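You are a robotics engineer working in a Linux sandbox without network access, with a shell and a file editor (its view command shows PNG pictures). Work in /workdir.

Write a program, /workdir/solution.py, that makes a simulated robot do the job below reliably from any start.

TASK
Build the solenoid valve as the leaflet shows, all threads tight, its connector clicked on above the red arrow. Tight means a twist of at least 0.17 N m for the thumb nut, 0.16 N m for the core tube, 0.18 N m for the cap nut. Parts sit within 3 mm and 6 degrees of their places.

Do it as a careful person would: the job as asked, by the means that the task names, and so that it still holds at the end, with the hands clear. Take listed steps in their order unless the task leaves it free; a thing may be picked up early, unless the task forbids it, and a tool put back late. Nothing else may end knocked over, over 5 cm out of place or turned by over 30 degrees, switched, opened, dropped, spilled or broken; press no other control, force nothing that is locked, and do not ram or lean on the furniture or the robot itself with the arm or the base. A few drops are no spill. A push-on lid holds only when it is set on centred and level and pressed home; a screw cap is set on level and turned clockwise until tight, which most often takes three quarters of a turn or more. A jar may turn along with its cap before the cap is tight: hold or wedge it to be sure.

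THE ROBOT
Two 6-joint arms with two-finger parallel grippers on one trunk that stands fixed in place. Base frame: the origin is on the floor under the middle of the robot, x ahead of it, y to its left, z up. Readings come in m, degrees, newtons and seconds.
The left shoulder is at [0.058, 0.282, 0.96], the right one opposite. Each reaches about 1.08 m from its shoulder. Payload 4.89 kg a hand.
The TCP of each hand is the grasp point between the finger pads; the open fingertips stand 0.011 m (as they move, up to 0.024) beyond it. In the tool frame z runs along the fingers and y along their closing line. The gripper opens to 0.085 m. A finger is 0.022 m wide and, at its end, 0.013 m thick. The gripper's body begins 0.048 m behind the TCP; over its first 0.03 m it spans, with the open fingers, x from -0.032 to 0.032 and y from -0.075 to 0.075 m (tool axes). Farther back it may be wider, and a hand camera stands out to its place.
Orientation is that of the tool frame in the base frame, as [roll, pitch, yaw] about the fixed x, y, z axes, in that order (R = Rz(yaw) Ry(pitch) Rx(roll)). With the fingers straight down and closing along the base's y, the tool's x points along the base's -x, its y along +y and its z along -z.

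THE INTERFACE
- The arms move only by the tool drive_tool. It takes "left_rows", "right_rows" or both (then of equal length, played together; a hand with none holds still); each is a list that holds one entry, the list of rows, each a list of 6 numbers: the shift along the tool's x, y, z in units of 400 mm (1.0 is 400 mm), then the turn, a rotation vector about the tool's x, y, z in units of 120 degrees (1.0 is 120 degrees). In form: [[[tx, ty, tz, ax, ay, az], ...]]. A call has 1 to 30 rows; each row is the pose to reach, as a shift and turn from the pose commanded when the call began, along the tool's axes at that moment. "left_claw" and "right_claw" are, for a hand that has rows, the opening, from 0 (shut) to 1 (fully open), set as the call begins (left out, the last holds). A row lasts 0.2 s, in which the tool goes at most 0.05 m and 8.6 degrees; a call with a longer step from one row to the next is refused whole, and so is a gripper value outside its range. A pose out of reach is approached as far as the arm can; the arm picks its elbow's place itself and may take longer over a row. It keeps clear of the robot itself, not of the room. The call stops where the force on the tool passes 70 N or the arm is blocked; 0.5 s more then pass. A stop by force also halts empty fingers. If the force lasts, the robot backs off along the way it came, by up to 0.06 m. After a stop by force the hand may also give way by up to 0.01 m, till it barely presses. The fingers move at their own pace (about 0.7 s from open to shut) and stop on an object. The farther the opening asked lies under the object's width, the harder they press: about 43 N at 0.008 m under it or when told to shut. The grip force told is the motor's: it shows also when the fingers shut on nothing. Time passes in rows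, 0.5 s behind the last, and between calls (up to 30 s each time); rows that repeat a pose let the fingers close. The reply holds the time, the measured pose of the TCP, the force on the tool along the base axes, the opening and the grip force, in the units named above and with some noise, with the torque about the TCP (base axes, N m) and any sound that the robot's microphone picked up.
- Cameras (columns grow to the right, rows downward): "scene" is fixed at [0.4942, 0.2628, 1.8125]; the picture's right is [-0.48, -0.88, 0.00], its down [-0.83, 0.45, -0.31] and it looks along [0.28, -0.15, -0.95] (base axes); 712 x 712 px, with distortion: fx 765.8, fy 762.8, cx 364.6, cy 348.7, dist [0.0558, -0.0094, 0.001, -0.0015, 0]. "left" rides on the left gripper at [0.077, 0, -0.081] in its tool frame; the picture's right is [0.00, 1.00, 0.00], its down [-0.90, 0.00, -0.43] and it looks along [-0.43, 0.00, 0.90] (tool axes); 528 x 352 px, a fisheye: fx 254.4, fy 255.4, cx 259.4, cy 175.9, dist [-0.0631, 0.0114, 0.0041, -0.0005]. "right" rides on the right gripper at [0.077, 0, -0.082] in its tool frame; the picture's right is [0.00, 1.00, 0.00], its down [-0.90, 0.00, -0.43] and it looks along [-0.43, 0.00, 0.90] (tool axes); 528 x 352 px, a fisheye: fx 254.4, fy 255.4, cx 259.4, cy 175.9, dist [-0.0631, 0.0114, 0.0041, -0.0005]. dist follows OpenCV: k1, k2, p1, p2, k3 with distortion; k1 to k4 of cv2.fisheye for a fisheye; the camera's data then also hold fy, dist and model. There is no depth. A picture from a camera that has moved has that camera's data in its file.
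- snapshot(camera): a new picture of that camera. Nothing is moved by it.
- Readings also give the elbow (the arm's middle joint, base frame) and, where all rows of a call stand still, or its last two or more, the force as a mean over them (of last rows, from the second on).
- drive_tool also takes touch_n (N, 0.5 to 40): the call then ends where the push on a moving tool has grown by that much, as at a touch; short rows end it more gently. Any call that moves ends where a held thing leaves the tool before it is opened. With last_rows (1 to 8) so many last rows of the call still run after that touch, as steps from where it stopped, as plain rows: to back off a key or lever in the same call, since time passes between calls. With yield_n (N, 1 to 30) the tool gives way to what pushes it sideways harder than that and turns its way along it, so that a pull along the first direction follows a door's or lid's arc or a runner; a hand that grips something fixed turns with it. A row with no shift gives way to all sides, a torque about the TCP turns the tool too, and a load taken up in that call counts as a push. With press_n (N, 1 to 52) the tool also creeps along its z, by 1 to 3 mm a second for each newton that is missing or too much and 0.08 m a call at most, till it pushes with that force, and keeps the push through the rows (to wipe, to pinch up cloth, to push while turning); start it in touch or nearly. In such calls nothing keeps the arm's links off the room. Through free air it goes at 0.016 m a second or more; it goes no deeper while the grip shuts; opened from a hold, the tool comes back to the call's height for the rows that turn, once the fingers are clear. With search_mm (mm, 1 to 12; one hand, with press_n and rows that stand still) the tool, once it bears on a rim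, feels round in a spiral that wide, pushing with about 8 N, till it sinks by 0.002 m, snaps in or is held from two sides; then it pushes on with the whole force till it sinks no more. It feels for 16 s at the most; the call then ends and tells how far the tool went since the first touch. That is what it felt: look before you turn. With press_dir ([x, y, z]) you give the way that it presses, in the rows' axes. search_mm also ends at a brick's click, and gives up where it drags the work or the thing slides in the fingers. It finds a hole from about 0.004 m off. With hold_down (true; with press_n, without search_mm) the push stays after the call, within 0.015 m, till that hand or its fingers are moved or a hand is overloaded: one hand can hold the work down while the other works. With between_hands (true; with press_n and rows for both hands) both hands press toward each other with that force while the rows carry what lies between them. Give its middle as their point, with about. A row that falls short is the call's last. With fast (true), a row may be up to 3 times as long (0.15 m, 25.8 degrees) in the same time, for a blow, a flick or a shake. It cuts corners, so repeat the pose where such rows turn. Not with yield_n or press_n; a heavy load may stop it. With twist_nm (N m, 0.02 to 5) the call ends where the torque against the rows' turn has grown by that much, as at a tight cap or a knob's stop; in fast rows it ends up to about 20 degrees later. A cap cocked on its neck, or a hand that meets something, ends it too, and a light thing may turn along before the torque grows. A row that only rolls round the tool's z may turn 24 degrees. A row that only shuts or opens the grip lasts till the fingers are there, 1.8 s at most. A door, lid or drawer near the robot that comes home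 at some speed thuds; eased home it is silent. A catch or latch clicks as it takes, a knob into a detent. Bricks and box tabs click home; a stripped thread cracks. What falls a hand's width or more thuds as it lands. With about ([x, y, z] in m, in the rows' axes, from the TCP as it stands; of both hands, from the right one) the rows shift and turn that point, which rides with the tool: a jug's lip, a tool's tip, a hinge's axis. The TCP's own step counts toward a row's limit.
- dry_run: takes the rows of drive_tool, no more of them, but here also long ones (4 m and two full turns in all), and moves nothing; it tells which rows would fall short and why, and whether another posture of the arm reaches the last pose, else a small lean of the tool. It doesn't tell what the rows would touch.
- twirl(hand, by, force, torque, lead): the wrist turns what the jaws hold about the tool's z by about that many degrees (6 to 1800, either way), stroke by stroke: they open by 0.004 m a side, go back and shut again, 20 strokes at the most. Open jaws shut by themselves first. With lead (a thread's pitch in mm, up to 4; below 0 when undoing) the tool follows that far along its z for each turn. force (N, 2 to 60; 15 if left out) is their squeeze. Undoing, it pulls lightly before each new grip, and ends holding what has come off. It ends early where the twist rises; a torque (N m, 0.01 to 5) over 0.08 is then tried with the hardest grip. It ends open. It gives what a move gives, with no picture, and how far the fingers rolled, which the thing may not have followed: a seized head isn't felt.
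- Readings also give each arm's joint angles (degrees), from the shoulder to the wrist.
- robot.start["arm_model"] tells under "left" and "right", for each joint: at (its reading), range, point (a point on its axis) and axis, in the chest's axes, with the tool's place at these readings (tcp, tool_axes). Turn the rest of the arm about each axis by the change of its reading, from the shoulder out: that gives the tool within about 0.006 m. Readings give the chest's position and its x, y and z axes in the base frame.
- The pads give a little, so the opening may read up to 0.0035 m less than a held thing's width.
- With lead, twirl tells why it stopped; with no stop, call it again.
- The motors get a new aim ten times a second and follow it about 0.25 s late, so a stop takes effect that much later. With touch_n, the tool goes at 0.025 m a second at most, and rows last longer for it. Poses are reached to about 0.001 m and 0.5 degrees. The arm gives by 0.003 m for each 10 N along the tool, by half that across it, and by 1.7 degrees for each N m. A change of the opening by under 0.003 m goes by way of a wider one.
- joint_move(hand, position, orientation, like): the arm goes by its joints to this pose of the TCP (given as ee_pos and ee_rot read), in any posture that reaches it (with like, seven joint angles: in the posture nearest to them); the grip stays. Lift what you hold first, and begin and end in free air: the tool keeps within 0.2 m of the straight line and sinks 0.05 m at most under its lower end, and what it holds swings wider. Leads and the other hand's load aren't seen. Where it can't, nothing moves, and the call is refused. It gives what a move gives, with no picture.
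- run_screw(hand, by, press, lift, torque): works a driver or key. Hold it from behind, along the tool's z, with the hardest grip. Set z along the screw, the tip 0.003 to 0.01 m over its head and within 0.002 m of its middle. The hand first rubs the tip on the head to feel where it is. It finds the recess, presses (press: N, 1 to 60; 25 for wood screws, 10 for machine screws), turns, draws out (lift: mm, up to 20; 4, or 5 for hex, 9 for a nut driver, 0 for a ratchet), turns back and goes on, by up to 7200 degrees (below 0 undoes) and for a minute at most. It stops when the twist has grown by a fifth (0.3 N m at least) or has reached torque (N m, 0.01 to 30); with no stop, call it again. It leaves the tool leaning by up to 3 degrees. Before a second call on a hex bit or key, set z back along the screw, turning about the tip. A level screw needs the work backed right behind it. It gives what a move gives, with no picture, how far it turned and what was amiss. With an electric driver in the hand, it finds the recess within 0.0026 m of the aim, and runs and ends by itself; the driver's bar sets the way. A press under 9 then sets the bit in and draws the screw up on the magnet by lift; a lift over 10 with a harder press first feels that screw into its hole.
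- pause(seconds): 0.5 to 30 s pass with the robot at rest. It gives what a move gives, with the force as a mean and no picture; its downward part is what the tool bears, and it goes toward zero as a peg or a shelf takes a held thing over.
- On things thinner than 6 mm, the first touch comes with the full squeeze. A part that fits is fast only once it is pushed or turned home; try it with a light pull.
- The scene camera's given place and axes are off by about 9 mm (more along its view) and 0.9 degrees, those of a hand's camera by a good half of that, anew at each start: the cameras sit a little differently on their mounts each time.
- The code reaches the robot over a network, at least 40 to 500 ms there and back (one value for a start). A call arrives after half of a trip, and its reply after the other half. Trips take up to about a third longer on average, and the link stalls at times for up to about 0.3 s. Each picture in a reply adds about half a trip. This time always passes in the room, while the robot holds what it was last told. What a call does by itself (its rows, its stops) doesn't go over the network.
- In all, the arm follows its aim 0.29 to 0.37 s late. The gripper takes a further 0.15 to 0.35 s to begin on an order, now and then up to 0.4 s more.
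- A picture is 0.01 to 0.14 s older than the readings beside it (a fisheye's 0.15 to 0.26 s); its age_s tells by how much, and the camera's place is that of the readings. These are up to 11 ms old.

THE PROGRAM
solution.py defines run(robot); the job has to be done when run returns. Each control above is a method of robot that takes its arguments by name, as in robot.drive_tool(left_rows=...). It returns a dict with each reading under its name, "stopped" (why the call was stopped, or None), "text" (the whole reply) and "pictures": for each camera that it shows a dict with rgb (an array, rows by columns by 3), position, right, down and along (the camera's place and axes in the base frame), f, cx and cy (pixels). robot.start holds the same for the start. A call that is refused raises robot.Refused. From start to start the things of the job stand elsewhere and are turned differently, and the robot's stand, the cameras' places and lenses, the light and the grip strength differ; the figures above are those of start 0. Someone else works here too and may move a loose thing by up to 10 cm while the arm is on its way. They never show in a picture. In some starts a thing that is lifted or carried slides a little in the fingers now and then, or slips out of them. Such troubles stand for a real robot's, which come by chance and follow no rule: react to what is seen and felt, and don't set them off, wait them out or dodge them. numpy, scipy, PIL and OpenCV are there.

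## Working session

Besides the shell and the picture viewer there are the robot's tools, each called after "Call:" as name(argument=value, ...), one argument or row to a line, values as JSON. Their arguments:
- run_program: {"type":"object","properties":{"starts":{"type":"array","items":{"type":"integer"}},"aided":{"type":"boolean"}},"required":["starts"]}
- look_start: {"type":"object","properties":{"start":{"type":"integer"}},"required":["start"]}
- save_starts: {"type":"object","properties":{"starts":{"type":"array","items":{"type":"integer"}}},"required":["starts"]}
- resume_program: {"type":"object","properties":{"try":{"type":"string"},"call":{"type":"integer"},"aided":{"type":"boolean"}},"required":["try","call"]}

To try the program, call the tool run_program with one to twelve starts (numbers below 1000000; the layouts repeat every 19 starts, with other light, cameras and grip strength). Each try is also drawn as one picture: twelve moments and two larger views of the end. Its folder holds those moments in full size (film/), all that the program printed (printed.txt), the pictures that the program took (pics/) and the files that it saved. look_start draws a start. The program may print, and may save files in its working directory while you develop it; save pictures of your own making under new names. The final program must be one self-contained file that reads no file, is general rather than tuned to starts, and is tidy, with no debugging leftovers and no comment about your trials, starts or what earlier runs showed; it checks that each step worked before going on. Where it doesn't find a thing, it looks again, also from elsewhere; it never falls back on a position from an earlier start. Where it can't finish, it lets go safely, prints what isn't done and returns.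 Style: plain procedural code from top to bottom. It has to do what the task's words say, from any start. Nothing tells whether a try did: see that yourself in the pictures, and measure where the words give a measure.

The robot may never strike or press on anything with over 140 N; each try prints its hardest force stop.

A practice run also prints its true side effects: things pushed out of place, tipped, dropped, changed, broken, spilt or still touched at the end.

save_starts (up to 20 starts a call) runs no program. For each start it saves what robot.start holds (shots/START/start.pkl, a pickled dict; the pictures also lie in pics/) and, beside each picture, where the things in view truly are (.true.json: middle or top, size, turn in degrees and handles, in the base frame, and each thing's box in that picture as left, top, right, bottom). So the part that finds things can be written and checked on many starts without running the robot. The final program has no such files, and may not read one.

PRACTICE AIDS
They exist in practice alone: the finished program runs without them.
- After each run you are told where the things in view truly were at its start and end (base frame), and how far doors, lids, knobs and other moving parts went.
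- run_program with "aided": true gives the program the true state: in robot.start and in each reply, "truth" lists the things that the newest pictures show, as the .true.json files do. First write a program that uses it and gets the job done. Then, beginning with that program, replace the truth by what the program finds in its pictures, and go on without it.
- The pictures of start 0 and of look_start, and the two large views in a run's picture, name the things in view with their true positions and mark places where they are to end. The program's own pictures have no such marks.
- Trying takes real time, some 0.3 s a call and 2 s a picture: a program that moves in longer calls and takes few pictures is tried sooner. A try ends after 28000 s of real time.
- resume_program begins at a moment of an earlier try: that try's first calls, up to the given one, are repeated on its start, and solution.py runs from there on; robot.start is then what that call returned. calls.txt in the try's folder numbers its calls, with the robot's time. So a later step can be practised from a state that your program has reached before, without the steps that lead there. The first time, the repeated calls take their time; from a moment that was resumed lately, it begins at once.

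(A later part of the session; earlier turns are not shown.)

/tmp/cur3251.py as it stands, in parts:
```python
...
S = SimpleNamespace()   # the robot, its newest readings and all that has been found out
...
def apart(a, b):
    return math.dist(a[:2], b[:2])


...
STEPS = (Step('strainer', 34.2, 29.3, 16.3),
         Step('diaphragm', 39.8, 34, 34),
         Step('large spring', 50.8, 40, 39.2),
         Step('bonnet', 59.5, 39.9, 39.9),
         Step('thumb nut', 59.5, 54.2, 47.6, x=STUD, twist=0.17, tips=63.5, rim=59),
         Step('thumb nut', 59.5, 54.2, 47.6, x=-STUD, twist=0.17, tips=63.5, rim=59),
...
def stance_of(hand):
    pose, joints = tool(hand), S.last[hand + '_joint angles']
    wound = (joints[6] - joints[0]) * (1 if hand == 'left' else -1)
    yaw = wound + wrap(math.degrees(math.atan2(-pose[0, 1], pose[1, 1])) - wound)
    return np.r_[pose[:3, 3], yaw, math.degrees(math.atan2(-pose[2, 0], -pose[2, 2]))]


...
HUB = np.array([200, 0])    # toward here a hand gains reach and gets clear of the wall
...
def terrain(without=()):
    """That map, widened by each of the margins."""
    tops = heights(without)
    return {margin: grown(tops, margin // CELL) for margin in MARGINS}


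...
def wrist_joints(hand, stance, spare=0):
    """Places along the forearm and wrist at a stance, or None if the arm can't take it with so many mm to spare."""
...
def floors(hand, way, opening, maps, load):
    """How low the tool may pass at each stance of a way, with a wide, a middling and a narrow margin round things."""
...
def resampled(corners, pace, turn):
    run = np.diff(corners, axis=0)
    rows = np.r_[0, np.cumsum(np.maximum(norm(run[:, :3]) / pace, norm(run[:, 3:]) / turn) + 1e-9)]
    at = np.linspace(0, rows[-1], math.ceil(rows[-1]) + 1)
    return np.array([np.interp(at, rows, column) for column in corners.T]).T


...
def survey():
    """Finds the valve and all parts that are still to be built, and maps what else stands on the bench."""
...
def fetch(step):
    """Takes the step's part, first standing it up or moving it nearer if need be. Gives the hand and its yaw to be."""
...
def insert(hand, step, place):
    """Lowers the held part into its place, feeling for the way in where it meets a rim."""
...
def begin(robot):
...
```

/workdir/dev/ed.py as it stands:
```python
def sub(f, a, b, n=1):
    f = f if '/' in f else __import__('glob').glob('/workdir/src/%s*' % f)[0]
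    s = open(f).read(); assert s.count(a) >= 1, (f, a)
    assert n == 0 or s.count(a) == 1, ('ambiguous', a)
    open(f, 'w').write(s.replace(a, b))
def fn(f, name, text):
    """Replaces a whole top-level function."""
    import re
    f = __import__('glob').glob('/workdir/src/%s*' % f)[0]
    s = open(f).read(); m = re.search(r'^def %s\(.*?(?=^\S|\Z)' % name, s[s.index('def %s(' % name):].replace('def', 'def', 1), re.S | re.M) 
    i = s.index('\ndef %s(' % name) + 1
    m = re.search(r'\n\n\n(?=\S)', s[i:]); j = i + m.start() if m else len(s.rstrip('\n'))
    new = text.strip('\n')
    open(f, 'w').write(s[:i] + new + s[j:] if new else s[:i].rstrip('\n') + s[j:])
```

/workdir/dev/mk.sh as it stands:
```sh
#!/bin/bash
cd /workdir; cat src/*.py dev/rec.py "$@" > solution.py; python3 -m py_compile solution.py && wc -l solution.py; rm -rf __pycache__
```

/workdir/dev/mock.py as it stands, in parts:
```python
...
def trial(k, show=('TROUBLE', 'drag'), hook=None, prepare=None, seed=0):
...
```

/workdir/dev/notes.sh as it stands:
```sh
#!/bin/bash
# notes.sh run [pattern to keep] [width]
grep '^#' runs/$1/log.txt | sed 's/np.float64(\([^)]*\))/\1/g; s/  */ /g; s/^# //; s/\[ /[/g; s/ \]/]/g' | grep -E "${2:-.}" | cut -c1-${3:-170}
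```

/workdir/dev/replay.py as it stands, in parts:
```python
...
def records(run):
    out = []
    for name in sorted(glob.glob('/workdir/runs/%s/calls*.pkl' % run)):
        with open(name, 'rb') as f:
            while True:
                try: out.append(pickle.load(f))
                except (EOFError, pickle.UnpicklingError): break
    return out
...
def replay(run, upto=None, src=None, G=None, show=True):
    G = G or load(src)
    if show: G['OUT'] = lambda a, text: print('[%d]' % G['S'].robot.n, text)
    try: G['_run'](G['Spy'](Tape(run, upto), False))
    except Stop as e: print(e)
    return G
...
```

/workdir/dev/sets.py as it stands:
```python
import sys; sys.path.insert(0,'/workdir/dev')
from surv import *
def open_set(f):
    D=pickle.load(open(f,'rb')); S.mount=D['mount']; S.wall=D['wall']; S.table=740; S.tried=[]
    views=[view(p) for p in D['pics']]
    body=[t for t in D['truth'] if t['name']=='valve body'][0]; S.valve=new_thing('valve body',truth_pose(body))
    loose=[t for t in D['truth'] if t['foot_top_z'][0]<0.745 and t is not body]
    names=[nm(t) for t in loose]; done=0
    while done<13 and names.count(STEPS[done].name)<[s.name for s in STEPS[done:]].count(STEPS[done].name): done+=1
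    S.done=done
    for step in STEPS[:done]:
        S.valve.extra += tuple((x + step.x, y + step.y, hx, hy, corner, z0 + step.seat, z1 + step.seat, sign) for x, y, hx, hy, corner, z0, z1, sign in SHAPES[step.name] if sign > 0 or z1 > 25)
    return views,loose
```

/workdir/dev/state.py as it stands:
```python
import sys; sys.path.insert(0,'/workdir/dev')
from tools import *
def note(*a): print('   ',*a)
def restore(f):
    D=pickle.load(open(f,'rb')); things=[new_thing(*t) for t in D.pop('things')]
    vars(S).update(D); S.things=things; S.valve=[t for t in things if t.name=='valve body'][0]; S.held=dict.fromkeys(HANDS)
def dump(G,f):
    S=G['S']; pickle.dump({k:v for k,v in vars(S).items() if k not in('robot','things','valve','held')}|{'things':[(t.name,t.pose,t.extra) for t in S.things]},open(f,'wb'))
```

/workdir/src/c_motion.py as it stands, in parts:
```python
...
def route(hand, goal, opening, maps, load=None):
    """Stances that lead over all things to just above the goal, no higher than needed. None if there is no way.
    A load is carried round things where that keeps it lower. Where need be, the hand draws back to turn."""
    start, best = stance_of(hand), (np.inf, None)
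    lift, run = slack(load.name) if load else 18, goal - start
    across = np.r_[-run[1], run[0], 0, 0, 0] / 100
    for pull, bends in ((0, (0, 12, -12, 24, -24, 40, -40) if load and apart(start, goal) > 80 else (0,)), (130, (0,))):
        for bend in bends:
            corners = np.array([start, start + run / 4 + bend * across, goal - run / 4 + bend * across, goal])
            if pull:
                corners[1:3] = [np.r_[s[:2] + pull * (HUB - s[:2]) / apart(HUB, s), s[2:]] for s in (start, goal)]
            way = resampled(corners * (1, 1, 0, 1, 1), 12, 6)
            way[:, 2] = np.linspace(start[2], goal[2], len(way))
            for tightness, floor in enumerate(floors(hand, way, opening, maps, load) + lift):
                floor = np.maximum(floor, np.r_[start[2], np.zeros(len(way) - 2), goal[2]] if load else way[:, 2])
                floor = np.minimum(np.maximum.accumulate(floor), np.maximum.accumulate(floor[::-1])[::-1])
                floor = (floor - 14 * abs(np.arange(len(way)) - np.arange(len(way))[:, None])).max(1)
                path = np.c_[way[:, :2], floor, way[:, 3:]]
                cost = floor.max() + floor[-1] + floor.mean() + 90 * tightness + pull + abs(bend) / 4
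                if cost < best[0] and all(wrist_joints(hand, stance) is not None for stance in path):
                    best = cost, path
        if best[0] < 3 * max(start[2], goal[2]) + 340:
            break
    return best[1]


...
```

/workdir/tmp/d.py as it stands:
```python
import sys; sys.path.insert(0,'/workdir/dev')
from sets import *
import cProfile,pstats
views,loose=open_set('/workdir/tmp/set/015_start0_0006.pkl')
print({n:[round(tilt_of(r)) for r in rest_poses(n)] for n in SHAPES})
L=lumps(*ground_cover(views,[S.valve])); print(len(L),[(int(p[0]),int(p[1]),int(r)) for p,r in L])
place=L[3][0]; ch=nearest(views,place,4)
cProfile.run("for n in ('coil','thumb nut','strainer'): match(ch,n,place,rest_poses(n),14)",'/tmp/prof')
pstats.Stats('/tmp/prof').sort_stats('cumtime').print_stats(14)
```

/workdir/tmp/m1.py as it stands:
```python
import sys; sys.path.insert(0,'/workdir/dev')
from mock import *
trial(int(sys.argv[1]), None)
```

```bash
cd /workdir; grep -a '^#' tmp/replay.txt | grep -a -v -E " (seen|down|valve|hold|held) " | cut -c1-190 | tail -n 22
```

```text
# [201 572s] found thumb nut [712.06 211.82 740.12] 0.0 0 <true [712. 212. 740.] yaw 117 tilt 0>
# [201 572s] plan thumb nut build left [712.06 211.82 774.08 -70.     0.  ] -50.0 None 
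# [223 806s] screwed thumb nut 7 216.0 the twist at the wrist rose to the torque asked for 
# [228 812s] inspected thumb nut [0.02 0.07 0.28] tilt 0.1 yaw 0.0 [0.94 0.94 0.37 0.36 0.23] <true [786.  -3. 788.] yaw 137 tilt 0>
# [264 886s] examined plunger 143.87 0.62 1.0 [] 
# [264 886s] searched plunger [1098.3  -252.91  740.  ] 59.43 True 
# [264 886s] plan plunger restage right [1084.49 -260.12  773.46 -150.    -57.  ] None [ 906.14 -328.    773.46 -150.    -57.  ] 
# [270 901s] TROUBLE plunger no free way for the right hand 
# [307 977s] examined plunger 146.61 0.63 1.0 [] 
# [307 977s] searched plunger [1097.99 -252.21  740.  ] 37.37 True 
# [307 977s] plan plunger restage right [1083.3  -257.62  773.46 -160.    -57.  ] None [ 904.96 -325.47  773.46 -160.    -57.  ] 
# [313 992s] TROUBLE plunger no free way for the right hand 
# [350 1067s] examined plunger 145.95 0.63 1.0 [] 
# [350 1067s] searched plunger [1097.65 -252.8   740.  ] 13.11 True 
# [350 1067s] plan plunger restage right [1086.2  -259.13  775.04 -150.    -50.  ] None [ 907.88 -327.    775.04 -150.    -50.  ] 
# [356 1082s] TROUBLE plunger no free way for the right hand 
# [393 1158s] examined plunger 146.06 0.63 1.0 [] 
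# [393 1158s] searched plunger [1098.37 -252.95  740.  ] 15.11 True 
# [393 1158s] plan plunger restage right [1086.23 -259.15  775.04 -150.    -50.  ] None [ 907.88 -327.    775.04 -150.    -50.  ] 
# [399 1173s] TROUBLE plunger no free way for the right hand 
# [436 1249s] examined plunger 148.23 0.63 1.0 [] 
# [436 1249s] searched plunger [1098.15 -252.48  740.  ] 19.41 True 
```

```bash
cd /workdir; export OMP_NUM_THREADS=1; pkill -f m1.py; cat > tmp/x2.py <<'E'
import sys; sys.path.insert(0,'/workdir/dev')
import mock, replay, glob, resource
from mock import *
text=''.join(open(f).read() for f in sorted(glob.glob('/workdir/src/*.py'))+['/workdir/dev/rec.py'])+'''
def _run(robot):
    globals()['STEPS']=STEPS[6:]
    begin(robot); survey()
    r=route
    def rr(hand,goal,opening,maps,load=None):
        p=r(hand,goal,opening,maps,load)
        if p is None:
            print('NOWAY',stance_of(hand),goal,opening,S.trim)
            _pickle.dump({k:v for k,v in vars(S).items() if k not in('robot','things','valve','held')}|{'things':[(t.name,t.pose,t.extra) for t in S.things]},open('/workdir/tmp/sm11.pkl','wb'))
        return p
    globals()['route']=rr
    fetch(STEPS[0])
'''
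import os; N='/tmp/m2_%d.py'%os.getpid(); open(N,'w').write(text)
L=replay.load; replay.load=lambda: L(N)
G,m=trial(11, ('TROUBLE','drag','plan','found','searched','examined'))
E
python3 tmp/x2.py | cut -c1-200
```

```text
  [73] examined plunger 144.2 0.62 1.0 [] 
  [73] searched plunger [1097.63 -252.76  740.  ] 38.26 True 
  [73] plan plunger restage right [1086.2  -259.22  775.04 -150.    -50.  ] None [ 907.88 -327.    775.04 -150.    -50.  ] 
NOWAY [ 929.8 -271.7  899.    90.1   -0. ] [1041.74 -266.19  826.29 -150.    -50.  ] 85 0
Traceback (most recent call last):
  File "/workdir/dev/mock.py", line 171, in trial
    try: G['_run'](G['Spy'](m, False))
         ~~~~~~~~~^^^^^^^^^^^^^^^^^^^^
  File "/tmp/cur3358.py", line 1647, in _run
    fetch(STEPS[0])
    ~~~~~^^^^^^^^^^
  File "/tmp/cur3358.py", line 1312, in fetch
    examined = hand if examine(hand, part, stance) else None
                       ~~~~~~~^^^^^^^^^^^^^^^^^^^^
  File "/tmp/cur3358.py", line 1086, in examine
    views = views_round(hand, place) if wary else [view_from(hand, above)]
                                                   ~~~~~~~~~^^^^^^^^^^^^^
  File "/tmp/cur3358.py", line 864, in view_from
    travel(hand, stance)
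    ~~~~~~^^^^^^^^^^^^^^
  File "/tmp/cur3358.py", line 599, in travel
    raise Trouble(f'no free way for the {hand} hand')
Trouble: no free way for the right hand

layout 11 built 0 calls 73 t 150 cpu 80
```

```bash
cd /workdir; export OMP_NUM_THREADS=1; cat > tmp/x.py <<'E'
import sys; sys.path.insert(0,'/workdir/dev')
from state import *
restore('/workdir/tmp/sm11.pkl')
goal=np.array([1041.74,-266.19,826.29,-150.,-50.]); start=stance_of('right'); maps=terrain()
corners=np.array([start]+[np.r_[s[:2] + 130 * (HUB - s[:2]) / apart(HUB, s), s[2:]] for s in (start, goal)]+[goal])
way = resampled(corners * (1, 1, 0, 1, 1), 12, 6); way[:, 2] = np.linspace(start[2], goal[2], len(way))
F=floors('right',way,85,maps,None)
for w,f in zip(way[::2],F.T[::2]): print(w,f,wrist_joints('right',np.r_[w[:2],f[2]+18,w[3:]]) is not None)
E
python3 tmp/x.py
```

```text
[ 929.8 -271.7  899.    90.1   -0. ] [811.7 780.9 780.9] True
[ 907.47 -263.39  896.69   90.1     0.  ] [824.7 811.7 811.7] True
[ 885.14 -255.07  894.38   90.1     0.  ] [765.7 765.7 765.7] True
[ 862.82 -246.76  892.08   90.1     0.  ] [765.7 765.7 765.7] True
[ 840.49 -238.45  889.77   90.1     0.  ] [824.7 811.7 811.7] True
[ 818.16 -230.14  887.46   90.1     0.  ] [824.7 824.7 824.7] True
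[ 810.87 -226.36  885.15   83.76   -1.32] [824.96 824.84 824.7 ] True
[ 816.2  -226.39  882.84   72.1    -3.75] [825.43 825.43 825.43] True
[ 821.54 -226.42  880.53   60.43   -6.18] [825.87 825.87 825.87] True
[ 826.87 -226.45  878.23   48.77   -8.61] [826.3  826.3  819.38] True
[ 832.21 -226.49  875.92   37.11  -11.04] [819.83 813.7  793.09] True
[ 837.54 -226.52  873.61   25.45  -13.46] [807.27 776.03 771.5 ] True
[ 842.88 -226.55  871.3    13.78  -15.89] [776.96 772.81 771.77] True
[ 848.21 -226.58  868.99    2.12  -18.32] [774.18 773.   772.03] True
[ 853.54 -226.61  866.68   -9.54  -20.75] [774.3  772.1  771.01] True
[ 858.88 -226.64  864.38  -21.2   -23.18] [inf inf inf] False
[ 864.21 -226.68  862.07  -32.87  -25.61] [inf inf inf] False
[ 869.55 -226.71  859.76  -44.53  -28.04] [773.91 773.91 766.97] True
[ 874.88 -226.74  857.45  -56.19  -30.46] [771.33 768.28 766.47] True
[ 880.22 -226.77  855.14  -67.85  -32.89] [771.2  768.35 765.03] True
[ 885.55 -226.8   852.83  -79.52  -35.32] [801.73 768.49 765.63] True
[ 890.89 -226.83  850.53  -91.18  -37.75] [810.9  773.93 768.66] True
[ 896.22 -226.86  848.22 -102.84  -40.18] [811.18 795.13 773.33] True
[ 901.55 -226.9   845.91 -114.5   -42.61] [806.28 795.97 777.35] True
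[ 906.89 -226.93  843.6  -126.17  -45.04] [803.93 794.36 783.62] True
[ 912.22 -226.96  841.29 -137.83  -47.47] [804.06 799.5  794.94] True
[ 917.56 -226.99  838.99 -149.49  -49.89] [808.02 808.02 804.09] True
[ 939.52 -233.86  836.68 -150.    -50.  ] [808.12 808.12 808.12] True
[ 962.23 -241.05  834.37 -150.    -50.  ] [799.77 795.59 791.41] True
[ 984.95 -248.23  832.06 -150.    -50.  ] [783.06 782.04 777.86] True
[1007.67 -255.41  829.75 -150.    -50.  ] [764.12 760.19 755.88] True
[1030.38 -262.6   827.44 -150.    -50.  ] [764.32 764.32 764.12] Truesol:407: RuntimeWarning: invalid value encountered in matmul
```

```bash
cd /workdir; export OMP_NUM_THREADS=1; python3 - <<'E'
import sys; sys.path.insert(0,'/workdir/dev')
from ed import *
sub('c',"""    for pull, bends in ((0, (0, 12, -12, 24, -24, 40, -40) if load and apart(start, goal) > 80 else (0,)), (130, (0,))):
        for bend in bends:
""","""    for pull in (0, 130, 260):
        for bend in (0, 12, -12, 24, -24, 40, -40) if load and not pull and apart(start, goal) > 80 else (0,):
""")
sub('c',"""                if cost < best[0] and all(""","""                if cost < best[0] and all(""")
E
python3 tmp/x2.py | cut -c1-200; dev/mk.sh
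```

```text
  [73] examined plunger 144.2 0.62 1.0 [] 
  [73] searched plunger [1097.63 -252.76  740.  ] 38.26 True 
  [73] plan plunger restage right [1086.2  -259.22  775.04 -150.    -50.  ] None [ 907.88 -327.    775.04 -150.    -50.  ] 
  [78] examined plunger 100.52 0.74 1.0 [] 
  [78] found plunger [1099.01 -251.9   740.13] 0.0 0 <true [1099. -252.  740.] yaw 130 tilt 0>
  [78] plan plunger restage right [1085.15 -259.9   773.58 -150.    -57.  ] None [ 906.14 -328.    773.46 -150.    -57.  ] 
  [85] plan plunger build right [ 920.07 -319.73  775.29 -150.      0.  ] -40.0 None 
  [89] examined plunger 96.7 0.81 1.0 [] 
  [89] found plunger [ 919.89 -319.88  740.13] 0.0 0 <true [ 920. -320.  740.] yaw 130 tilt 0>
  [89] plan plunger build right [ 919.89 -319.88  775.42 -150.      0.  ] -40.0 None 
layout 11 built 0 calls 93 t 191 cpu 62
1634 solution.py
```

Call:
run_program(
  starts=[49,40,43,50,53,57,61,63,64],
  aided=true,
)

```text
start 49: the program ran to its end; ended at 1213 s after 341 calls; force stops 0; side effects: none; picture: runs/019_start49/film.png
truly, at the start (base frame, m): valve body middle [0.78, -0.051, 0.77], turned -97.0 degrees; strainer middle [0.69, -0.092, 0.748], turned -147.0 degrees; diaphragm middle [0.88, -0.008, 0.748], turned -70.0 degrees; large spring middle [0.786, 0.252, 0.748], turned 171.0 degrees; valve bonnet middle [0.772, 0.143, 0.755], turned 175.0 degrees; plunger middle [1.099, -0.252, 0.759], turned 130.0 degrees; small spring middle [0.8, -0.272, 0.747], turned -19.0 degrees; valve coil middle [0.927, -0.156, 0.761], turned -20.0 degrees; coil ring middle [0.754, -0.281, 0.744], turned -55.0 degrees; thumb nut middle [0.712, 0.212, 0.751], turned 117.0 degrees; thumb nut middle [0.943, 0.029, 0.751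], turned -94.0 degrees; core tube middle [0.868, -0.238, 0.777], turned 24.0 degrees; cap nut middle [0.675, -0.257, 0.747], turned -106.0 degrees; connector middle [0.989, -0.278, 0.755], turned 59.0 degrees
truly, at the end (base frame, m): valve body middle [0.78, -0.051, 0.77], turned -97.0 degrees; valve bonnet middle [0.779, -0.05, 0.795], turned 83.0 degrees; plunger middle [1.099, -0.252, 0.759], turned 130.0 degrees; small spring middle [0.8, -0.272, 0.747], turned -19.0 degrees; valve coil middle [0.927, -0.156, 0.761], turned -20.0 degrees; coil ring middle [0.754, -0.281, 0.744], turned -55.0 degrees; thumb nut middle [0.785, -0.004, 0.799], turned 115.0 degrees; thumb nut middle [0.774, -0.099, 0.799], turned -137.0 degrees; core tube middle [0.868, -0.238, 0.777], turned 24.0 degrees; cap nut middle [0.675, -0.257, 0.747], turned -106.0 degrees; connector middle [0.989, -0.278, 0.755], turned 59.0 degrees; leaflet middle [1.111, -0.01, 0.873], turned -90.0 degrees; wire reel middle [1.2, -0.47, 0.78], turned -70.0 degrees
While parking: no free way for the right hand
Not done: plunger, small spring, core tube, coil, coil ring, cap nut, connector

start 40: the program ran to its end; ended at 1778 s after 476 calls; force stops 0; side effects: none; picture: runs/019_start40/film.png
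truly, at the start (base frame, m): valve body middle [0.766, -0.104, 0.77], turned -94.0 degrees; strainer middle [0.636, 0.163, 0.748], turned -155.0 degrees; diaphragm middle [0.888, -0.087, 0.748], turned 88.0 degrees; large spring middle [0.672, -0.162, 0.748], turned -35.0 degrees; valve bonnet middle [0.75, 0.079, 0.755], turned 86.0 degrees; plunger middle [1.052, -0.388, 0.759], turned -118.0 degrees; small spring middle [0.67, 0.039, 0.747], turned 169.0 degrees; valve coil middle [0.733, -0.269, 0.761], turned -76.0 degrees; coil ring middle [0.819, -0.326, 0.744], turned -141.0 degrees; thumb nut middle [0.817, 0.257, 0.751], turned -74.0 degrees; thumb nut middle [0.66, -0.076, 0.751], turned 164.0 degrees; core tube middle [0.677, -0.342, 0.777], turned -54.0 degrees; cap nut middle [0.629, -0.194, 0.747], turned 88.0 degrees; connector middle [0.769, -0.432, 0.755], turned -122.0 degrees
truly, at the end (base frame, m): valve body middle [0.766, -0.104, 0.77], turned -94.0 degrees; valve bonnet middle [0.766, -0.105, 0.795], turned 86.0 degrees; small spring middle [0.766, -0.104, 0.841], turned 158.0 degrees; valve coil middle [0.753, -0.103, 0.836], turned -98.0 degrees; coil ring middle [0.766, -0.104, 0.862], turned -158.0 degrees; thumb nut middle [0.769, -0.056, 0.799], turned -96.0 degrees; thumb nut middle [0.763, -0.152, 0.799], turned 163.0 degrees; core tube middle [0.766, -0.105, 0.839], turned -33.0 degrees; cap nut middle [0.766, -0.105, 0.873], turned 91.0 degrees; connector middle [0.725, -0.099, 0.842], turned -98.0 degrees
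The valve is built.

start 43: the program ran to its end; ended at 2034 s after 636 calls; force stops 0; side effects: none; picture: runs/019_start43/film.png
truly, at the start (base frame, m): valve body middle [0.716, -0.13, 0.77], turned -72.0 degrees; strainer middle [0.645, 0.119, 0.748], turned 139.0 degrees; diaphragm middle [0.852, -0.041, 0.748], turned 146.0 degrees; large spring middle [0.82, 0.241, 0.748], turned -91.0 degrees; valve bonnet middle [0.734, 0.403, 0.755], turned -131.0 degrees; plunger middle [0.776, -0.291, 0.759], turned 150.0 degrees; small spring middle [0.928, -0.263, 0.747], turned -58.0 degrees; valve coil middle [0.923, -0.381, 0.761], turned 59.0 degrees; coil ring middle [0.915, -0.02, 0.744], turned -106.0 degrees; thumb nut middle [0.672, 0.28, 0.751], turned 82.0 degrees; thumb nut middle [0.617, 0.17, 0.751], turned 47.0 degrees; core tube middle [0.68, 0.028, 0.777], turned 0.0 degrees; cap nut middle [0.84, -0.179, 0.747], turned -26.0 degrees; connector middle [0.659, -0.289, 0.755], turned -92.0 degrees
truly, at the end (base frame, m): valve body middle [0.716, -0.13, 0.77], turned -72.0 degrees; valve bonnet middle [0.715, -0.129, 0.795], turned -72.0 degrees; valve coil middle [0.702, -0.134, 0.836], turned -73.0 degrees; coil ring middle [0.715, -0.129, 0.862], turned -99.0 degrees; thumb nut middle [0.701, -0.084, 0.799], turned 60.0 degrees; thumb nut middle [0.731, -0.175, 0.799], turned 37.0 degrees; cap nut middle [0.715, -0.129, 0.874], turned -57.0 degrees; connector middle [0.676, -0.142, 0.842], turned -73.0 degrees
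The valve is built.

start 50: the program ran to its end; ended at 6 s after 2 calls; force stops 0; side effects: none; picture: runs/019_start50/film.png
truly, at the start (base frame, m): valve body middle [0.727, 0.005, 0.77], turned 95.0 degrees; strainer middle [0.744, 0.364, 0.748], turned 155.0 degrees; diaphragm middle [0.811, 0.226, 0.748], turned 61.0 degrees; large spring middle [0.678, 0.427, 0.748], turned 67.0 degrees; valve bonnet middle [0.871, 0.061, 0.755], turned 64.0 degrees; plunger middle [0.745, -0.375, 0.759], turned 153.0 degrees; small spring middle [0.82, -0.275, 0.747], turned 141.0 degrees; valve coil middle [0.92, -0.387, 0.761], turned -163.0 degrees; coil ring middle [0.783, -0.123, 0.744], turned 49.0 degrees; thumb nut middle [0.82, 0.375, 0.751], turned -157.0 degrees; thumb nut middle [0.879, 0.195, 0.751], turned 154.0 degrees; core tube middle [0.678, -0.292, 0.777], turned -1.0 degrees; cap nut middle [1.023, -0.2, 0.747], turned 88.0 degrees; connector middle [1.003, -0.282, 0.755], turned -58.0 degrees
truly, at the end (base frame, m): valve body middle [0.727, 0.005, 0.77], turned 95.0 degrees; strainer middle [0.744, 0.364, 0.748], turned 155.0 degrees; diaphragm middle [0.811, 0.226, 0.748], turned 61.0 degrees; large spring middle [0.678, 0.427, 0.748], turned 67.0 degrees; valve bonnet middle [0.871, 0.061, 0.755], turned 64.0 degrees; plunger middle [0.745, -0.375, 0.759], turned 153.0 degrees; small spring middle [0.82, -0.275, 0.747], turned 141.0 degrees; valve coil middle [0.92, -0.387, 0.761], turned -163.0 degrees; coil ring middle [0.783, -0.123, 0.744], turned 49.0 degrees; thumb nut middle [0.82, 0.375, 0.751], turned -157.0 degrees; thumb nut middle [0.879, 0.195, 0.751], turned 154.0 degrees; core tube middle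 [0.678, -0.292, 0.777], turned -1.0 degrees; cap nut middle [1.023, -0.2, 0.747], turned 88.0 degrees; connector middle [1.003, -0.282, 0.755], turned -58.0 degrees
While parking: no free way for the right hand
Not done: strainer, diaphragm, large spring, bonnet, thumb nut, thumb nut, plunger, small spring, core tube, coil, coil ring, cap nut, connector

start 53: the program ran to its end; ended at 1007 s after 340 calls; force stops 0; side effects: none; picture: runs/019_start53/film.png
truly, at the start (base frame, m): valve body middle [0.87, -0.094, 0.77], turned -176.0 degrees; strainer middle [0.735, -0.156, 0.748], turned -88.0 degrees; diaphragm middle [0.694, 0.35, 0.748], turned 15.0 degrees; large spring middle [0.866, 0.368, 0.748], turned -115.0 degrees; valve bonnet middle [0.848, 0.221, 0.755], turned -81.0 degrees; plunger middle [0.663, -0.025, 0.759], turned 133.0 degrees; small spring middle [0.751, 0.101, 0.747], turned 138.0 degrees; valve coil middle [0.74, 0.023, 0.761], turned -177.0 degrees; coil ring middle [0.805, -0.28, 0.744], turned 45.0 degrees; thumb nut middle [0.922, 0.345, 0.751], turned -76.0 degrees; thumb nut middle [0.94, 0.099, 0.751], turned -121.0 degrees; core tube middle [0.91, -0.273, 0.777], turned -20.0 degrees; cap nut middle [0.726, -0.367, 0.747], turned 2.0 degrees; connector middle [0.681, -0.127, 0.755], turned -56.0 degrees
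truly, at the end (base frame, m): valve body middle [0.858, -0.095, 0.77], turned -176.0 degrees; strainer middle [0.735, -0.156, 0.748], turned -88.0 degrees; diaphragm middle [0.694, 0.35, 0.748], turned 15.0 degrees; large spring middle [0.866, 0.368, 0.748], turned -115.0 degrees; valve bonnet middle [0.848, 0.221, 0.755], turned -81.0 degrees; plunger middle [0.663, -0.025, 0.759], turned 133.0 degrees; small spring middle [0.751, 0.101, 0.747], turned 138.0 degrees; valve coil middle [0.74, 0.023, 0.761], turned -177.0 degrees; coil ring middle [0.805, -0.28, 0.744], turned 45.0 degrees; thumb nut middle [0.922, 0.345, 0.751], turned -76.0 degrees; thumb nut middle [0.94, 0.099, 0.751], turned -121.0 degrees; core tube middle [0.91, -0.273, 0.777], turned -20.0 degrees; cap nut middle [0.726, -0.367, 0.747], turned 2.0 degrees; connector middle [0.681, -0.127, 0.755], turned -56.0 degrees
Not done: strainer, diaphragm, large spring, bonnet, thumb nut, thumb nut, plunger, small spring, core tube, coil, coil ring, cap nut, connector

start 57: the program ran to its end; ended at 2480 s after 683 calls; force stops 0; side effects: none; picture: runs/019_start57/film.png
truly, at the start (base frame, m): valve body middle [0.775, 0.136, 0.77], turned -17.0 degrees; strainer middle [0.643, 0.008, 0.748], turned -50.0 degrees; diaphragm middle [0.829, 0.361, 0.748], turned -73.0 degrees; large spring middle [0.797, 0.426, 0.748], turned -179.0 degrees; valve bonnet middle [0.671, 0.365, 0.755], turned 61.0 degrees; plunger middle [0.841, -0.124, 0.759], turned -3.0 degrees; small spring middle [0.829, -0.241, 0.747], turned 36.0 degrees; valve coil middle [0.729, -0.04, 0.761], turned 53.0 degrees; coil ring middle [0.755, -0.179, 0.744], turned 22.0 degrees; thumb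 nut middle [0.761, 0.356, 0.751], turned 53.0 degrees; thumb nut middle [0.647, 0.139, 0.751], turned -143.0 degrees; core tube middle [0.888, -0.299, 0.777], turned 84.0 degrees; cap nut middle [0.828, -0.39, 0.747], turned 43.0 degrees; connector middle [0.673, -0.254, 0.755], turned 178.0 degrees
truly, at the end (base frame, m): valve body middle [0.775, 0.136, 0.77], turned -17.0 degrees; valve bonnet middle [0.776, 0.135, 0.795], turned -17.0 degrees; valve coil middle [0.772, 0.122, 0.836], turned -13.0 degrees; coil ring middle [0.776, 0.136, 0.862], turned 7.0 degrees; thumb nut middle [0.729, 0.15, 0.799], turned 48.0 degrees; thumb nut middle [0.821, 0.122, 0.799], turned -171.0 degrees; core tube middle [0.776, 0.135, 0.839], turned 67.0 degrees; cap nut middle [0.776, 0.135, 0.874], turned 27.0 degrees; connector middle [0.766, 0.095, 0.842], turned -14.0 degrees
The valve is built.

start 61: the program ran to its end; ended at 1742 s after 493 calls; force stops 0; side effects: none; picture: runs/019_start61/film.png
truly, at the start (base frame, m): valve body middle [0.767, 0.079, 0.77], turned 85.0 degrees; strainer middle [0.697, 0.323, 0.748], turned 7.0 degrees; diaphragm middle [0.877, 0.171, 0.748], turned -161.0 degrees; large spring middle [0.754, 0.313, 0.748], turned 173.0 degrees; valve bonnet middle [0.89, 0.284, 0.755], turned 22.0 degrees; plunger middle [0.655, 0.113, 0.759], turned -97.0 degrees; small spring middle [0.732, -0.33, 0.747], turned -15.0 degrees; valve coil middle [0.812, -0.07, 0.761], turned 11.0 degrees; coil ring middle [0.788, -0.224, 0.744], turned -174.0 degrees; thumb nut middle [0.626, 0.041, 0.751], turned 29.0 degrees; thumb nut middle [0.651, 0.166, 0.751], turned 169.0 degrees; core tube middle [0.896, -0.334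, 0.777], turned 173.0 degrees; cap nut middle [0.702, -0.086, 0.747], turned -82.0 degrees; connector middle [0.637, -0.32, 0.755], turned -104.0 degrees
truly, at the end (base frame, m): valve body middle [0.767, 0.079, 0.77], turned 84.0 degrees; valve bonnet middle [0.768, 0.079, 0.795], turned 85.0 degrees; valve coil middle [0.78, 0.078, 0.836], turned 86.0 degrees; coil ring middle [0.768, 0.08, 0.862], turned -176.0 degrees; thumb nut middle [0.762, 0.032, 0.799], turned -17.0 degrees; thumb nut middle [0.772, 0.127, 0.799], turned 157.0 degrees; cap nut middle [0.768, 0.079, 0.874], turned -111.0 degrees; connector middle [0.808, 0.076, 0.842], turned 86.0 degrees
The valve is built.

start 63: the program ran to its end; ended at 2155 s after 617 calls; force stops 0; side effects: none; picture: runs/019_start63/film.png
truly, at the start (base frame, m): valve body middle [0.817, -0.11, 0.77], turned 52.0 degrees; strainer middle [0.729, 0.061, 0.748], turned 90.0 degrees; diaphragm middle [0.84, 0.057, 0.748], turned 142.0 degrees; large spring middle [0.623, 0.282, 0.748], turned -127.0 degrees; valve bonnet middle [0.714, 0.153, 0.755], turned -89.0 degrees; plunger middle [0.769, -0.281, 0.759], turned 17.0 degrees; small spring middle [0.722, -0.325, 0.747], turned 34.0 degrees; valve coil middle [0.656, -0.481, 0.761], turned 90.0 degrees; coil ring middle [0.939, -0.447, 0.744], turned 56.0 degrees; thumb nut middle [0.913, 0.102, 0.751], turned 61.0 degrees; thumb nut middle [0.831, 0.238, 0.751], turned 62.0 degrees; core tube middle [0.683, -0.132, 0.777], turned -91.0 degrees; cap nut middle [0.686, -0.083, 0.747], turned -95.0 degrees; connector middle [0.854, -0.332, 0.755], turned -34.0 degrees
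truly, at the end (base frame, m): valve body middle [0.817, -0.11, 0.77], turned 52.0 degrees; valve bonnet middle [0.818, -0.11, 0.795], turned -128.0 degrees; valve coil middle [0.828, -0.119, 0.836], turned 50.0 degrees; coil ring middle [0.817, -0.11, 0.862], turned 53.0 degrees; thumb nut middle [0.847, -0.072, 0.799], turned 48.0 degrees; thumb nut middle [0.788, -0.148, 0.799], turned 51.0 degrees; cap nut middle [0.818, -0.11, 0.873], turned -102.0 degrees; connector middle [0.849, -0.136, 0.842], turned 50.0 degrees
The valve is built.

start 64: the program ran to its end; ended at 2568 s after 778 calls; force stops 0; side effects: none; picture: runs/019_start64/film.png
truly, at the start (base frame, m): valve body middle [0.761, -0.136, 0.77], turned -59.0 degrees; strainer middle [0.782, 0.157, 0.748], turned -128.0 degrees; diaphragm middle [0.788, 0.315, 0.748], turned -45.0 degrees; large spring middle [0.946, 0.096, 0.748], turned 151.0 degrees; valve bonnet middle [0.77, 0.432, 0.755], turned -144.0 degrees; plunger middle [0.625, -0.306, 0.759], turned -77.0 degrees; small spring middle [0.75, -0.301, 0.747], turned -72.0 degrees; valve coil middle [0.698, 0.078, 0.761], turned -6.0 degrees; coil ring middle [0.893, -0.253, 0.744], turned 44.0 degrees; thumb nut middle [0.81, 0.04, 0.751], turned -134.0 degrees; thumb nut middle [0.676, 0.328, 0.751], turned 50.0 degrees; core tube middle [0.627, -0.105, 0.777], turned -49.0 degrees; cap nut middle [0.712, -0.357, 0.747], turned -139.0 degrees; connector middle [0.899, -0.161, 0.755], turned 56.0 degrees
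truly, at the end (base frame, m): valve body middle [0.761, -0.136, 0.77], turned -59.0 degrees; valve bonnet middle [0.762, -0.136, 0.795], turned -59.0 degrees; valve coil middle [0.751, -0.143, 0.836], turned -56.0 degrees; coil ring middle [0.761, -0.136, 0.862], turned 55.0 degrees; thumb nut middle [0.785, -0.177, 0.799], turned -145.0 degrees; thumb nut middle [0.736, -0.095, 0.799], turned 29.0 degrees; cap nut middle [0.762, -0.136, 0.881], turned -155.0 degrees; connector middle [0.899, -0.161, 0.755], turned 56.0 degrees
Not done: cap nut, connector
```

```bash
cd /workdir; cp -r src tmp/src_019; cp solution.py tmp/sol019.py; for r in 49 40 43 50 53 57 61 63 64; do echo "== $r"; dev/notes.sh 019_start$r 'TROUBLE|drag|searched|rss|felt|tighten' 150; done
```

```text
== 49
[166 437s] felt in 1 [-0.3 0.27] -5.3 [-0.5 -2.5 -3.8] 
[239 755s] felt in 0 [-0.3 -0.05] -5.3 [0.3 1.8 0.4] 
[271 986s] TROUBLE plunger the plunger has not been seen 
[308 1104s] searched plunger [1105.77 366.96 740.] 15.42 True 
[308 1104s] TROUBLE plunger no way to take hold of the plunger 
[340 1208s] TROUBLE plunger no free way for the right hand 
[340 1208s] TROUBLE plunger no free way for the right hand 
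[340 1208s] TROUBLE plunger no free way for the right hand 
[340 1208s] TROUBLE plunger no free way for the right hand 
rss 339 cpu 250
== 40
[72 211s] TROUBLE strainer the strainer is not where it seemed to be 
[307 1116s] felt in 1 [0.24 0.18] -3.3 [2. -2.6 0.9] 
[380 1392s] felt in 0 [0.02 0.23] -4.6 [-1.1 1.2 -1.7] 
rss 308 cpu 206
== 43
[160 385s] felt in 0 [0.05 0.54] -2.29 [3.2 -1.3 -4.3] 
[162 388s] felt in 0 [0.01 0.45] -3.7 [0.1 -0.5 -3.1] 
[190 448s] felt in 0 [-0.47 0.49] -4.8 [0.1 1.1 -0.5] 
[362 1257s] felt in 4 [-1.07 -0.22] -4.3 [-3.3 0.4 -0.8] 
[364 1260s] felt in 0 [-0.87 -0.42] -1.9 [-6.6 1.8 -0.7] 
[409 1337s] felt in 3 [-0.84 -0.05] -2.7 [-0.86 -0.38 -0.22] 
[411 1340s] felt in 0 [-1.04 0.47] -1.9 [-3.2 -1.5 -0.1] 
[414 1345s] felt in 1 [-1. 0.26] -2.4 [-3.4 0.2 -1.4] 
[416 1348s] felt in 0 [-0.66 0.24] -1.5 [-6.7 -2. 1.4] 
[418 1351s] felt in 0 [-0.66 0.45] -1.7 [-3.7 -1.7 -1.5] 
[420 1354s] felt in 0 [-0.49 -0.03] -2.3 [-3.3 0.3 -1.] 
[423 1358s] felt in 1 [-0.68 0.19] -2.4 [-1.2 0.2 -1.8] 
[425 1362s] felt in 0 [-0.63 0.3] -3.2 [-3.4 1.5 0.] 
[426 1367s] TROUBLE coil the coil does not go in 
[469 1495s] searched coil [919.54 -380.95 740.] 195.14 True 
[503 1592s] felt in 0 [-0.02 0.34] -4.4 [0.4 0.1 -2.1] 
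[505 1596s] felt in 0 [-0.6 0.39] -1.8 [-0.5 3.9 -1.7] 
[507 1599s] felt in 0 [-0.06 0.36] -2.0 [-2.9 2.6 0.3] 
[509 1602s] felt in 0 [0.24 0.36] -2.0 [-3.1 3.9 -1.2] 
[511 1605s] felt in 0 [-0.11 0.39] -1.6 [-1.7 4.1 -1.3] 
[513 1609s] felt in 0 [-0.02 0.45] -1.7 [-1.5 5.9 -2.] 
[516 1614s] felt in 1 [-0.3 0.29] -2.9 [-1.3 2. -0.8] 
rss 345 cpu 351
== 50
[1 3s] TROUBLE strainer no free way for the right hand 
[1 3s] TROUBLE strainer no free way for the right hand 
[1 3s] TROUBLE strainer no free way for the right hand 
[1 3s] TROUBLE strainer no free way for the right hand 
[1 3s] TROUBLE strainer no free way for the right hand 
[1 3s] TROUBLE strainer no free way for the right hand 
rss 124 cpu 2
== 53
[74 207s] searched strainer [659.29 568.5 740.] 26.85 False 
[81 228s] searched strainer [704.43 -169.64 740.] 23.81 True 
[81 228s] drag right 16 180 0 [870.05 -94.09 773.14 3.72 0.] 
[103 283s] TROUBLE strainer the fingers met something at the strainer 
[140 391s] searched strainer [702.97 -169.12 740.] 32.3 True 
[160 454s] TROUBLE strainer the fingers met something at the strainer 
[197 564s] searched strainer [684.53 -123.04 740.] 46.22 False 
[198 572s] TROUBLE strainer no free way for the left hand 
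[228 663s] TROUBLE strainer no free way for the left hand 
[264 769s] searched strainer [637.53 14.02 740.] 38.56 False 
[270 787s] searched strainer [845.97 608.62 740.] 28.33 False 
[276 804s] searched strainer [873.08 608.85 740.] 22.81 False 
[283 826s] searched strainer [702.85 -169.3 740.] 21.72 True 
[300 879s] TROUBLE strainer the strainer is not where it seemed to be 
[337 993s] searched strainer [683.87 -122.99 740.] 44.25 False 
[338 1002s] TROUBLE strainer no free way for the left hand 
rss 332 cpu 515
== 57
[137 358s] TROUBLE bonnet the bonnet is not gripped as meant 
[219 588s] felt in 0 [-0.14 0.48] -3.7 [0.1 0.2 -0.8] 
[248 828s] tighten thumb nut 0.26 went 7.2 24.2 20.3 [-0.4 -0.9 -0.2] stopped in row 9 (left hand): the torque grew by the amount asked; the commanded
[410 1581s] tighten core tube 0.26 went 10.7 32.9 21.3 [-0.1 -0.4 -0.8] stopped in row 13 (left hand): the torque grew by the amount asked; the comman
[471 1736s] felt in 2 [-0.33 0.25] -1.9 [1.6 1.5 1.2] 
[476 1744s] felt in 3 [0.41 0.17] -1.6 [-0.8 -1.7 2.5] 
[543 2100s] tighten cap nut 0.26 went 18.5 27.2 21.8 [0.1 -0.7 0.2] stopped in row 20 (left hand): the torque grew by the amount asked; the commanded 
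[571 2172s] felt in 0 [-0.68 -0.01] -2.8 [-4.2 -1.1 2.9] 
[592 2215s] TROUBLE connector nothing bears the connector 
rss 329 cpu 290
== 61
[205 663s] felt in 0 [-0.39 0.44] -4.7 [-1. 2.7 -1.5] 
[264 945s] felt in 8 [0.72 -0.01] -5.1 [0.3 0.6 0.5] 
[370 1284s] felt in 3 [1.17 -0.23] -3.2 [2.3 -1.8 -1.] 
[373 1290s] felt in 1 [1.16 -0.24] -2.8 [3.8 -2.5 0.5] 
[377 1299s] felt in 2 [1.16 -0.17] -2.7 [3.9 -1.1 -0.5] 
[379 1303s] felt in 0 [1.27 0.04] -2.2 [4. -1.4 -1.2] 
[382 1308s] felt in 1 [0.9 -0.06] -3.2 [3.4 0.7 -0.9] 
rss 303 cpu 130
== 63
[83 234s] felt in 1 [-0.68 0.48] -3.2 [0.7 0. 0.1] 
[139 368s] felt in 2 [-1.2 -1.27] -2.3 [0.7 1.7 0.6] 
[141 372s] felt in 0 [0.06 -1.61] -3.6 [0.2 1. 0.1] 
[156 403s] TROUBLE bonnet the right hand was stopped: stopped in row 13 (right hand): the held thing left the tool; the commanded pose is now the meas
[314 997s] felt in 6 [-0.18 0.72] -2.9 [3.7 0.8 0.1] 
[361 1273s] felt in 0 [0.33 -0.1] -2.3 [1.8 0.5 -0.9] 
[453 1576s] felt in 0 [-0.25 0.36] -4.5 [2.7 -0.6 -2.6] 
[455 1581s] felt in 0 [-0.21 0.21] -1.9 [3.3 -1.1 -0.4] 
[458 1586s] felt in 1 [0.11 0.48] -4.1 [-0.7 0. -2.5] 
[460 1592s] felt in 0 [-0.1 0.1] -1.8 [2.5 -0.9 -0.7] 
[475 1626s] TROUBLE coil ring the right hand was stopped: stopped in row 24 (right hand): the held thing left the tool; the commanded pose is now the 
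[538 1808s] felt in 0 [-0.21 0.08] -2.0 [1.3 0.6 -0.8] 
rss 326 cpu 264
== 64
[89 247s] felt in 0 [-0.32 0.15] -2.8 [-0.9 -0.7 4.7] 
[121 314s] TROUBLE large spring the large spring is not where it seemed to be 
[157 430s] searched large spring [655.09 -168.62 740.] 59.36 True 
[177 499s] TROUBLE large spring the fingers met something at the large spring 
[236 675s] felt in 0 [-0.31 0.28] -2.8 [-0.1 0.5 -0.2] 
[264 742s] felt in 0 [-0.03 0.74] -5.1 [-0.2 -0.6 -3.9] 
[298 821s] felt in 3 [-0.78 0.45] -5.3 [-4.1 0.2 -1.] 
[455 1631s] tighten core tube 0.26 went 7.7 32.6 24.0 [-1. 0.1 -0.7] stopped in row 10 (right hand): the torque grew by the amount asked; the commande
[479 1692s] felt in 0 [0.19 -0.36] -4.5 [-0.1 0. -1.3] 
[481 1695s] felt in 0 [0.24 0.27] -4.0 [-1. -0.3 -1.7] 
[483 1699s] felt in 0 [0.36 0.19] -1.5 [-4.1 -1.3 -0.5] 
[485 1703s] felt in 0 [0.31 0.43] -1.9 [-5.6 0.7 -0.1] 
[548 1829s] TROUBLE cap nut the cap nut is not in the fingers 
[585 1946s] searched cap nut [607.4 -500.82 740.] 34.17 True 
[585 1946s] TROUBLE cap nut no way to take hold of the cap nut 
[623 2075s] searched cap nut [603.31 651.3 740.] 33.35 False 
[630 2098s] searched cap nut [656.31 -168.36 740.] 28.88 True 
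[649 2156s] TROUBLE cap nut the fingers met something at the cap nut 
[686 2269s] searched cap nut [655.73 -169.99 740.] 27.55 True 
[699 2315s] TROUBLE cap nut the cap nut is not gripped as meant 
[737 2433s] searched cap nut [604.74 -543.9 740.] 22.1 True 
[737 2433s] TROUBLE cap nut no way to take hold of the cap nut 
[775 2557s] searched cap nut [607.98 649.74 740.] 47.59 False 
[776 2563s] TROUBLE cap nut no free way for the right hand 
rss 352 cpu 530
```

```bash
cd /workdir; cat runs/019_start50/log.txt | cut -c1-250; python3 - <<'E'
import sys; sys.path.insert(0,'/workdir/dev')
import replay
R=replay.records('019_start50')
print(R[0][2]['text'])
E
```

```text
1 2.8 drive l {'left_claw': 1.0} 9 [119.8  75.3  82.5   0.   -0.   -0. ] -> [430.5 379.  980.8] [180.0, 0.0, 180.0] F [-0.29, 0.22, -0.21] T [0.02, 0.03, 0.01] g 85.4 0.0  
# [1 3s] TROUBLE strainer no free way for the right hand 
# [1 3s] TROUBLE strainer no free way for the right hand 
# [1 3s] TROUBLE strainer no free way for the right hand 
# [1 3s] TROUBLE strainer no free way for the right hand 
# [1 3s] TROUBLE strainer no free way for the right hand 
# [1 3s] TROUBLE strainer no free way for the right hand 
2 5.8 drive l {'left_claw': 1.0} 5 [ 0.5  1.   0.8  0.  -0.  -0. ] -> [429.8 379.7 979.8] [180.0, 0.0, 180.0] F [-0.03, 0.29, 0.08] T [0.0, -0.03, 0.01] g 85.4 0.0  
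# rss 124 cpu 2
t: 0.0
left_ee_pos: [0.5498, 0.3047, 1.0625]
left_ee_rot: [180.0, 0.0, 180.0]
left_contact_force: [0.6, 0.1, 0.1]
left_wrist_torque: [0.0, 0.0, -0.01]
left_finger_gap: 0.0854
left_finger_force: 0.0
left_joint angles: [-2.2, 0.2, 0.0, 101.7, 101.9, 90.0, -2.2]
left_elbow: [0.0612, 0.4126, 1.3835]
right_ee_pos: [0.2973, -0.5111, 1.0143]
right_ee_rot: [-180.0, 0.0, 180.0]
right_contact_force: [-0.8, 0.0, 0.5]
right_wrist_torque: [-0.01, -0.01, -0.01]
right_finger_gap: 0.085
right_finger_force: 0.1
right_joint angles: [-52.9, -40.3, 0.0, 134.4, 94.1, 90.0, -52.9]
right_elbow: [-0.0992, -0.1972, 1.2856]
chest position: [-0.0, 0.0, 0.96]
chest axes: [[1.0, 0.0, 0.0], [0.0, 1.0, 0.0], [0.0, 0.0, 1.0]]
```

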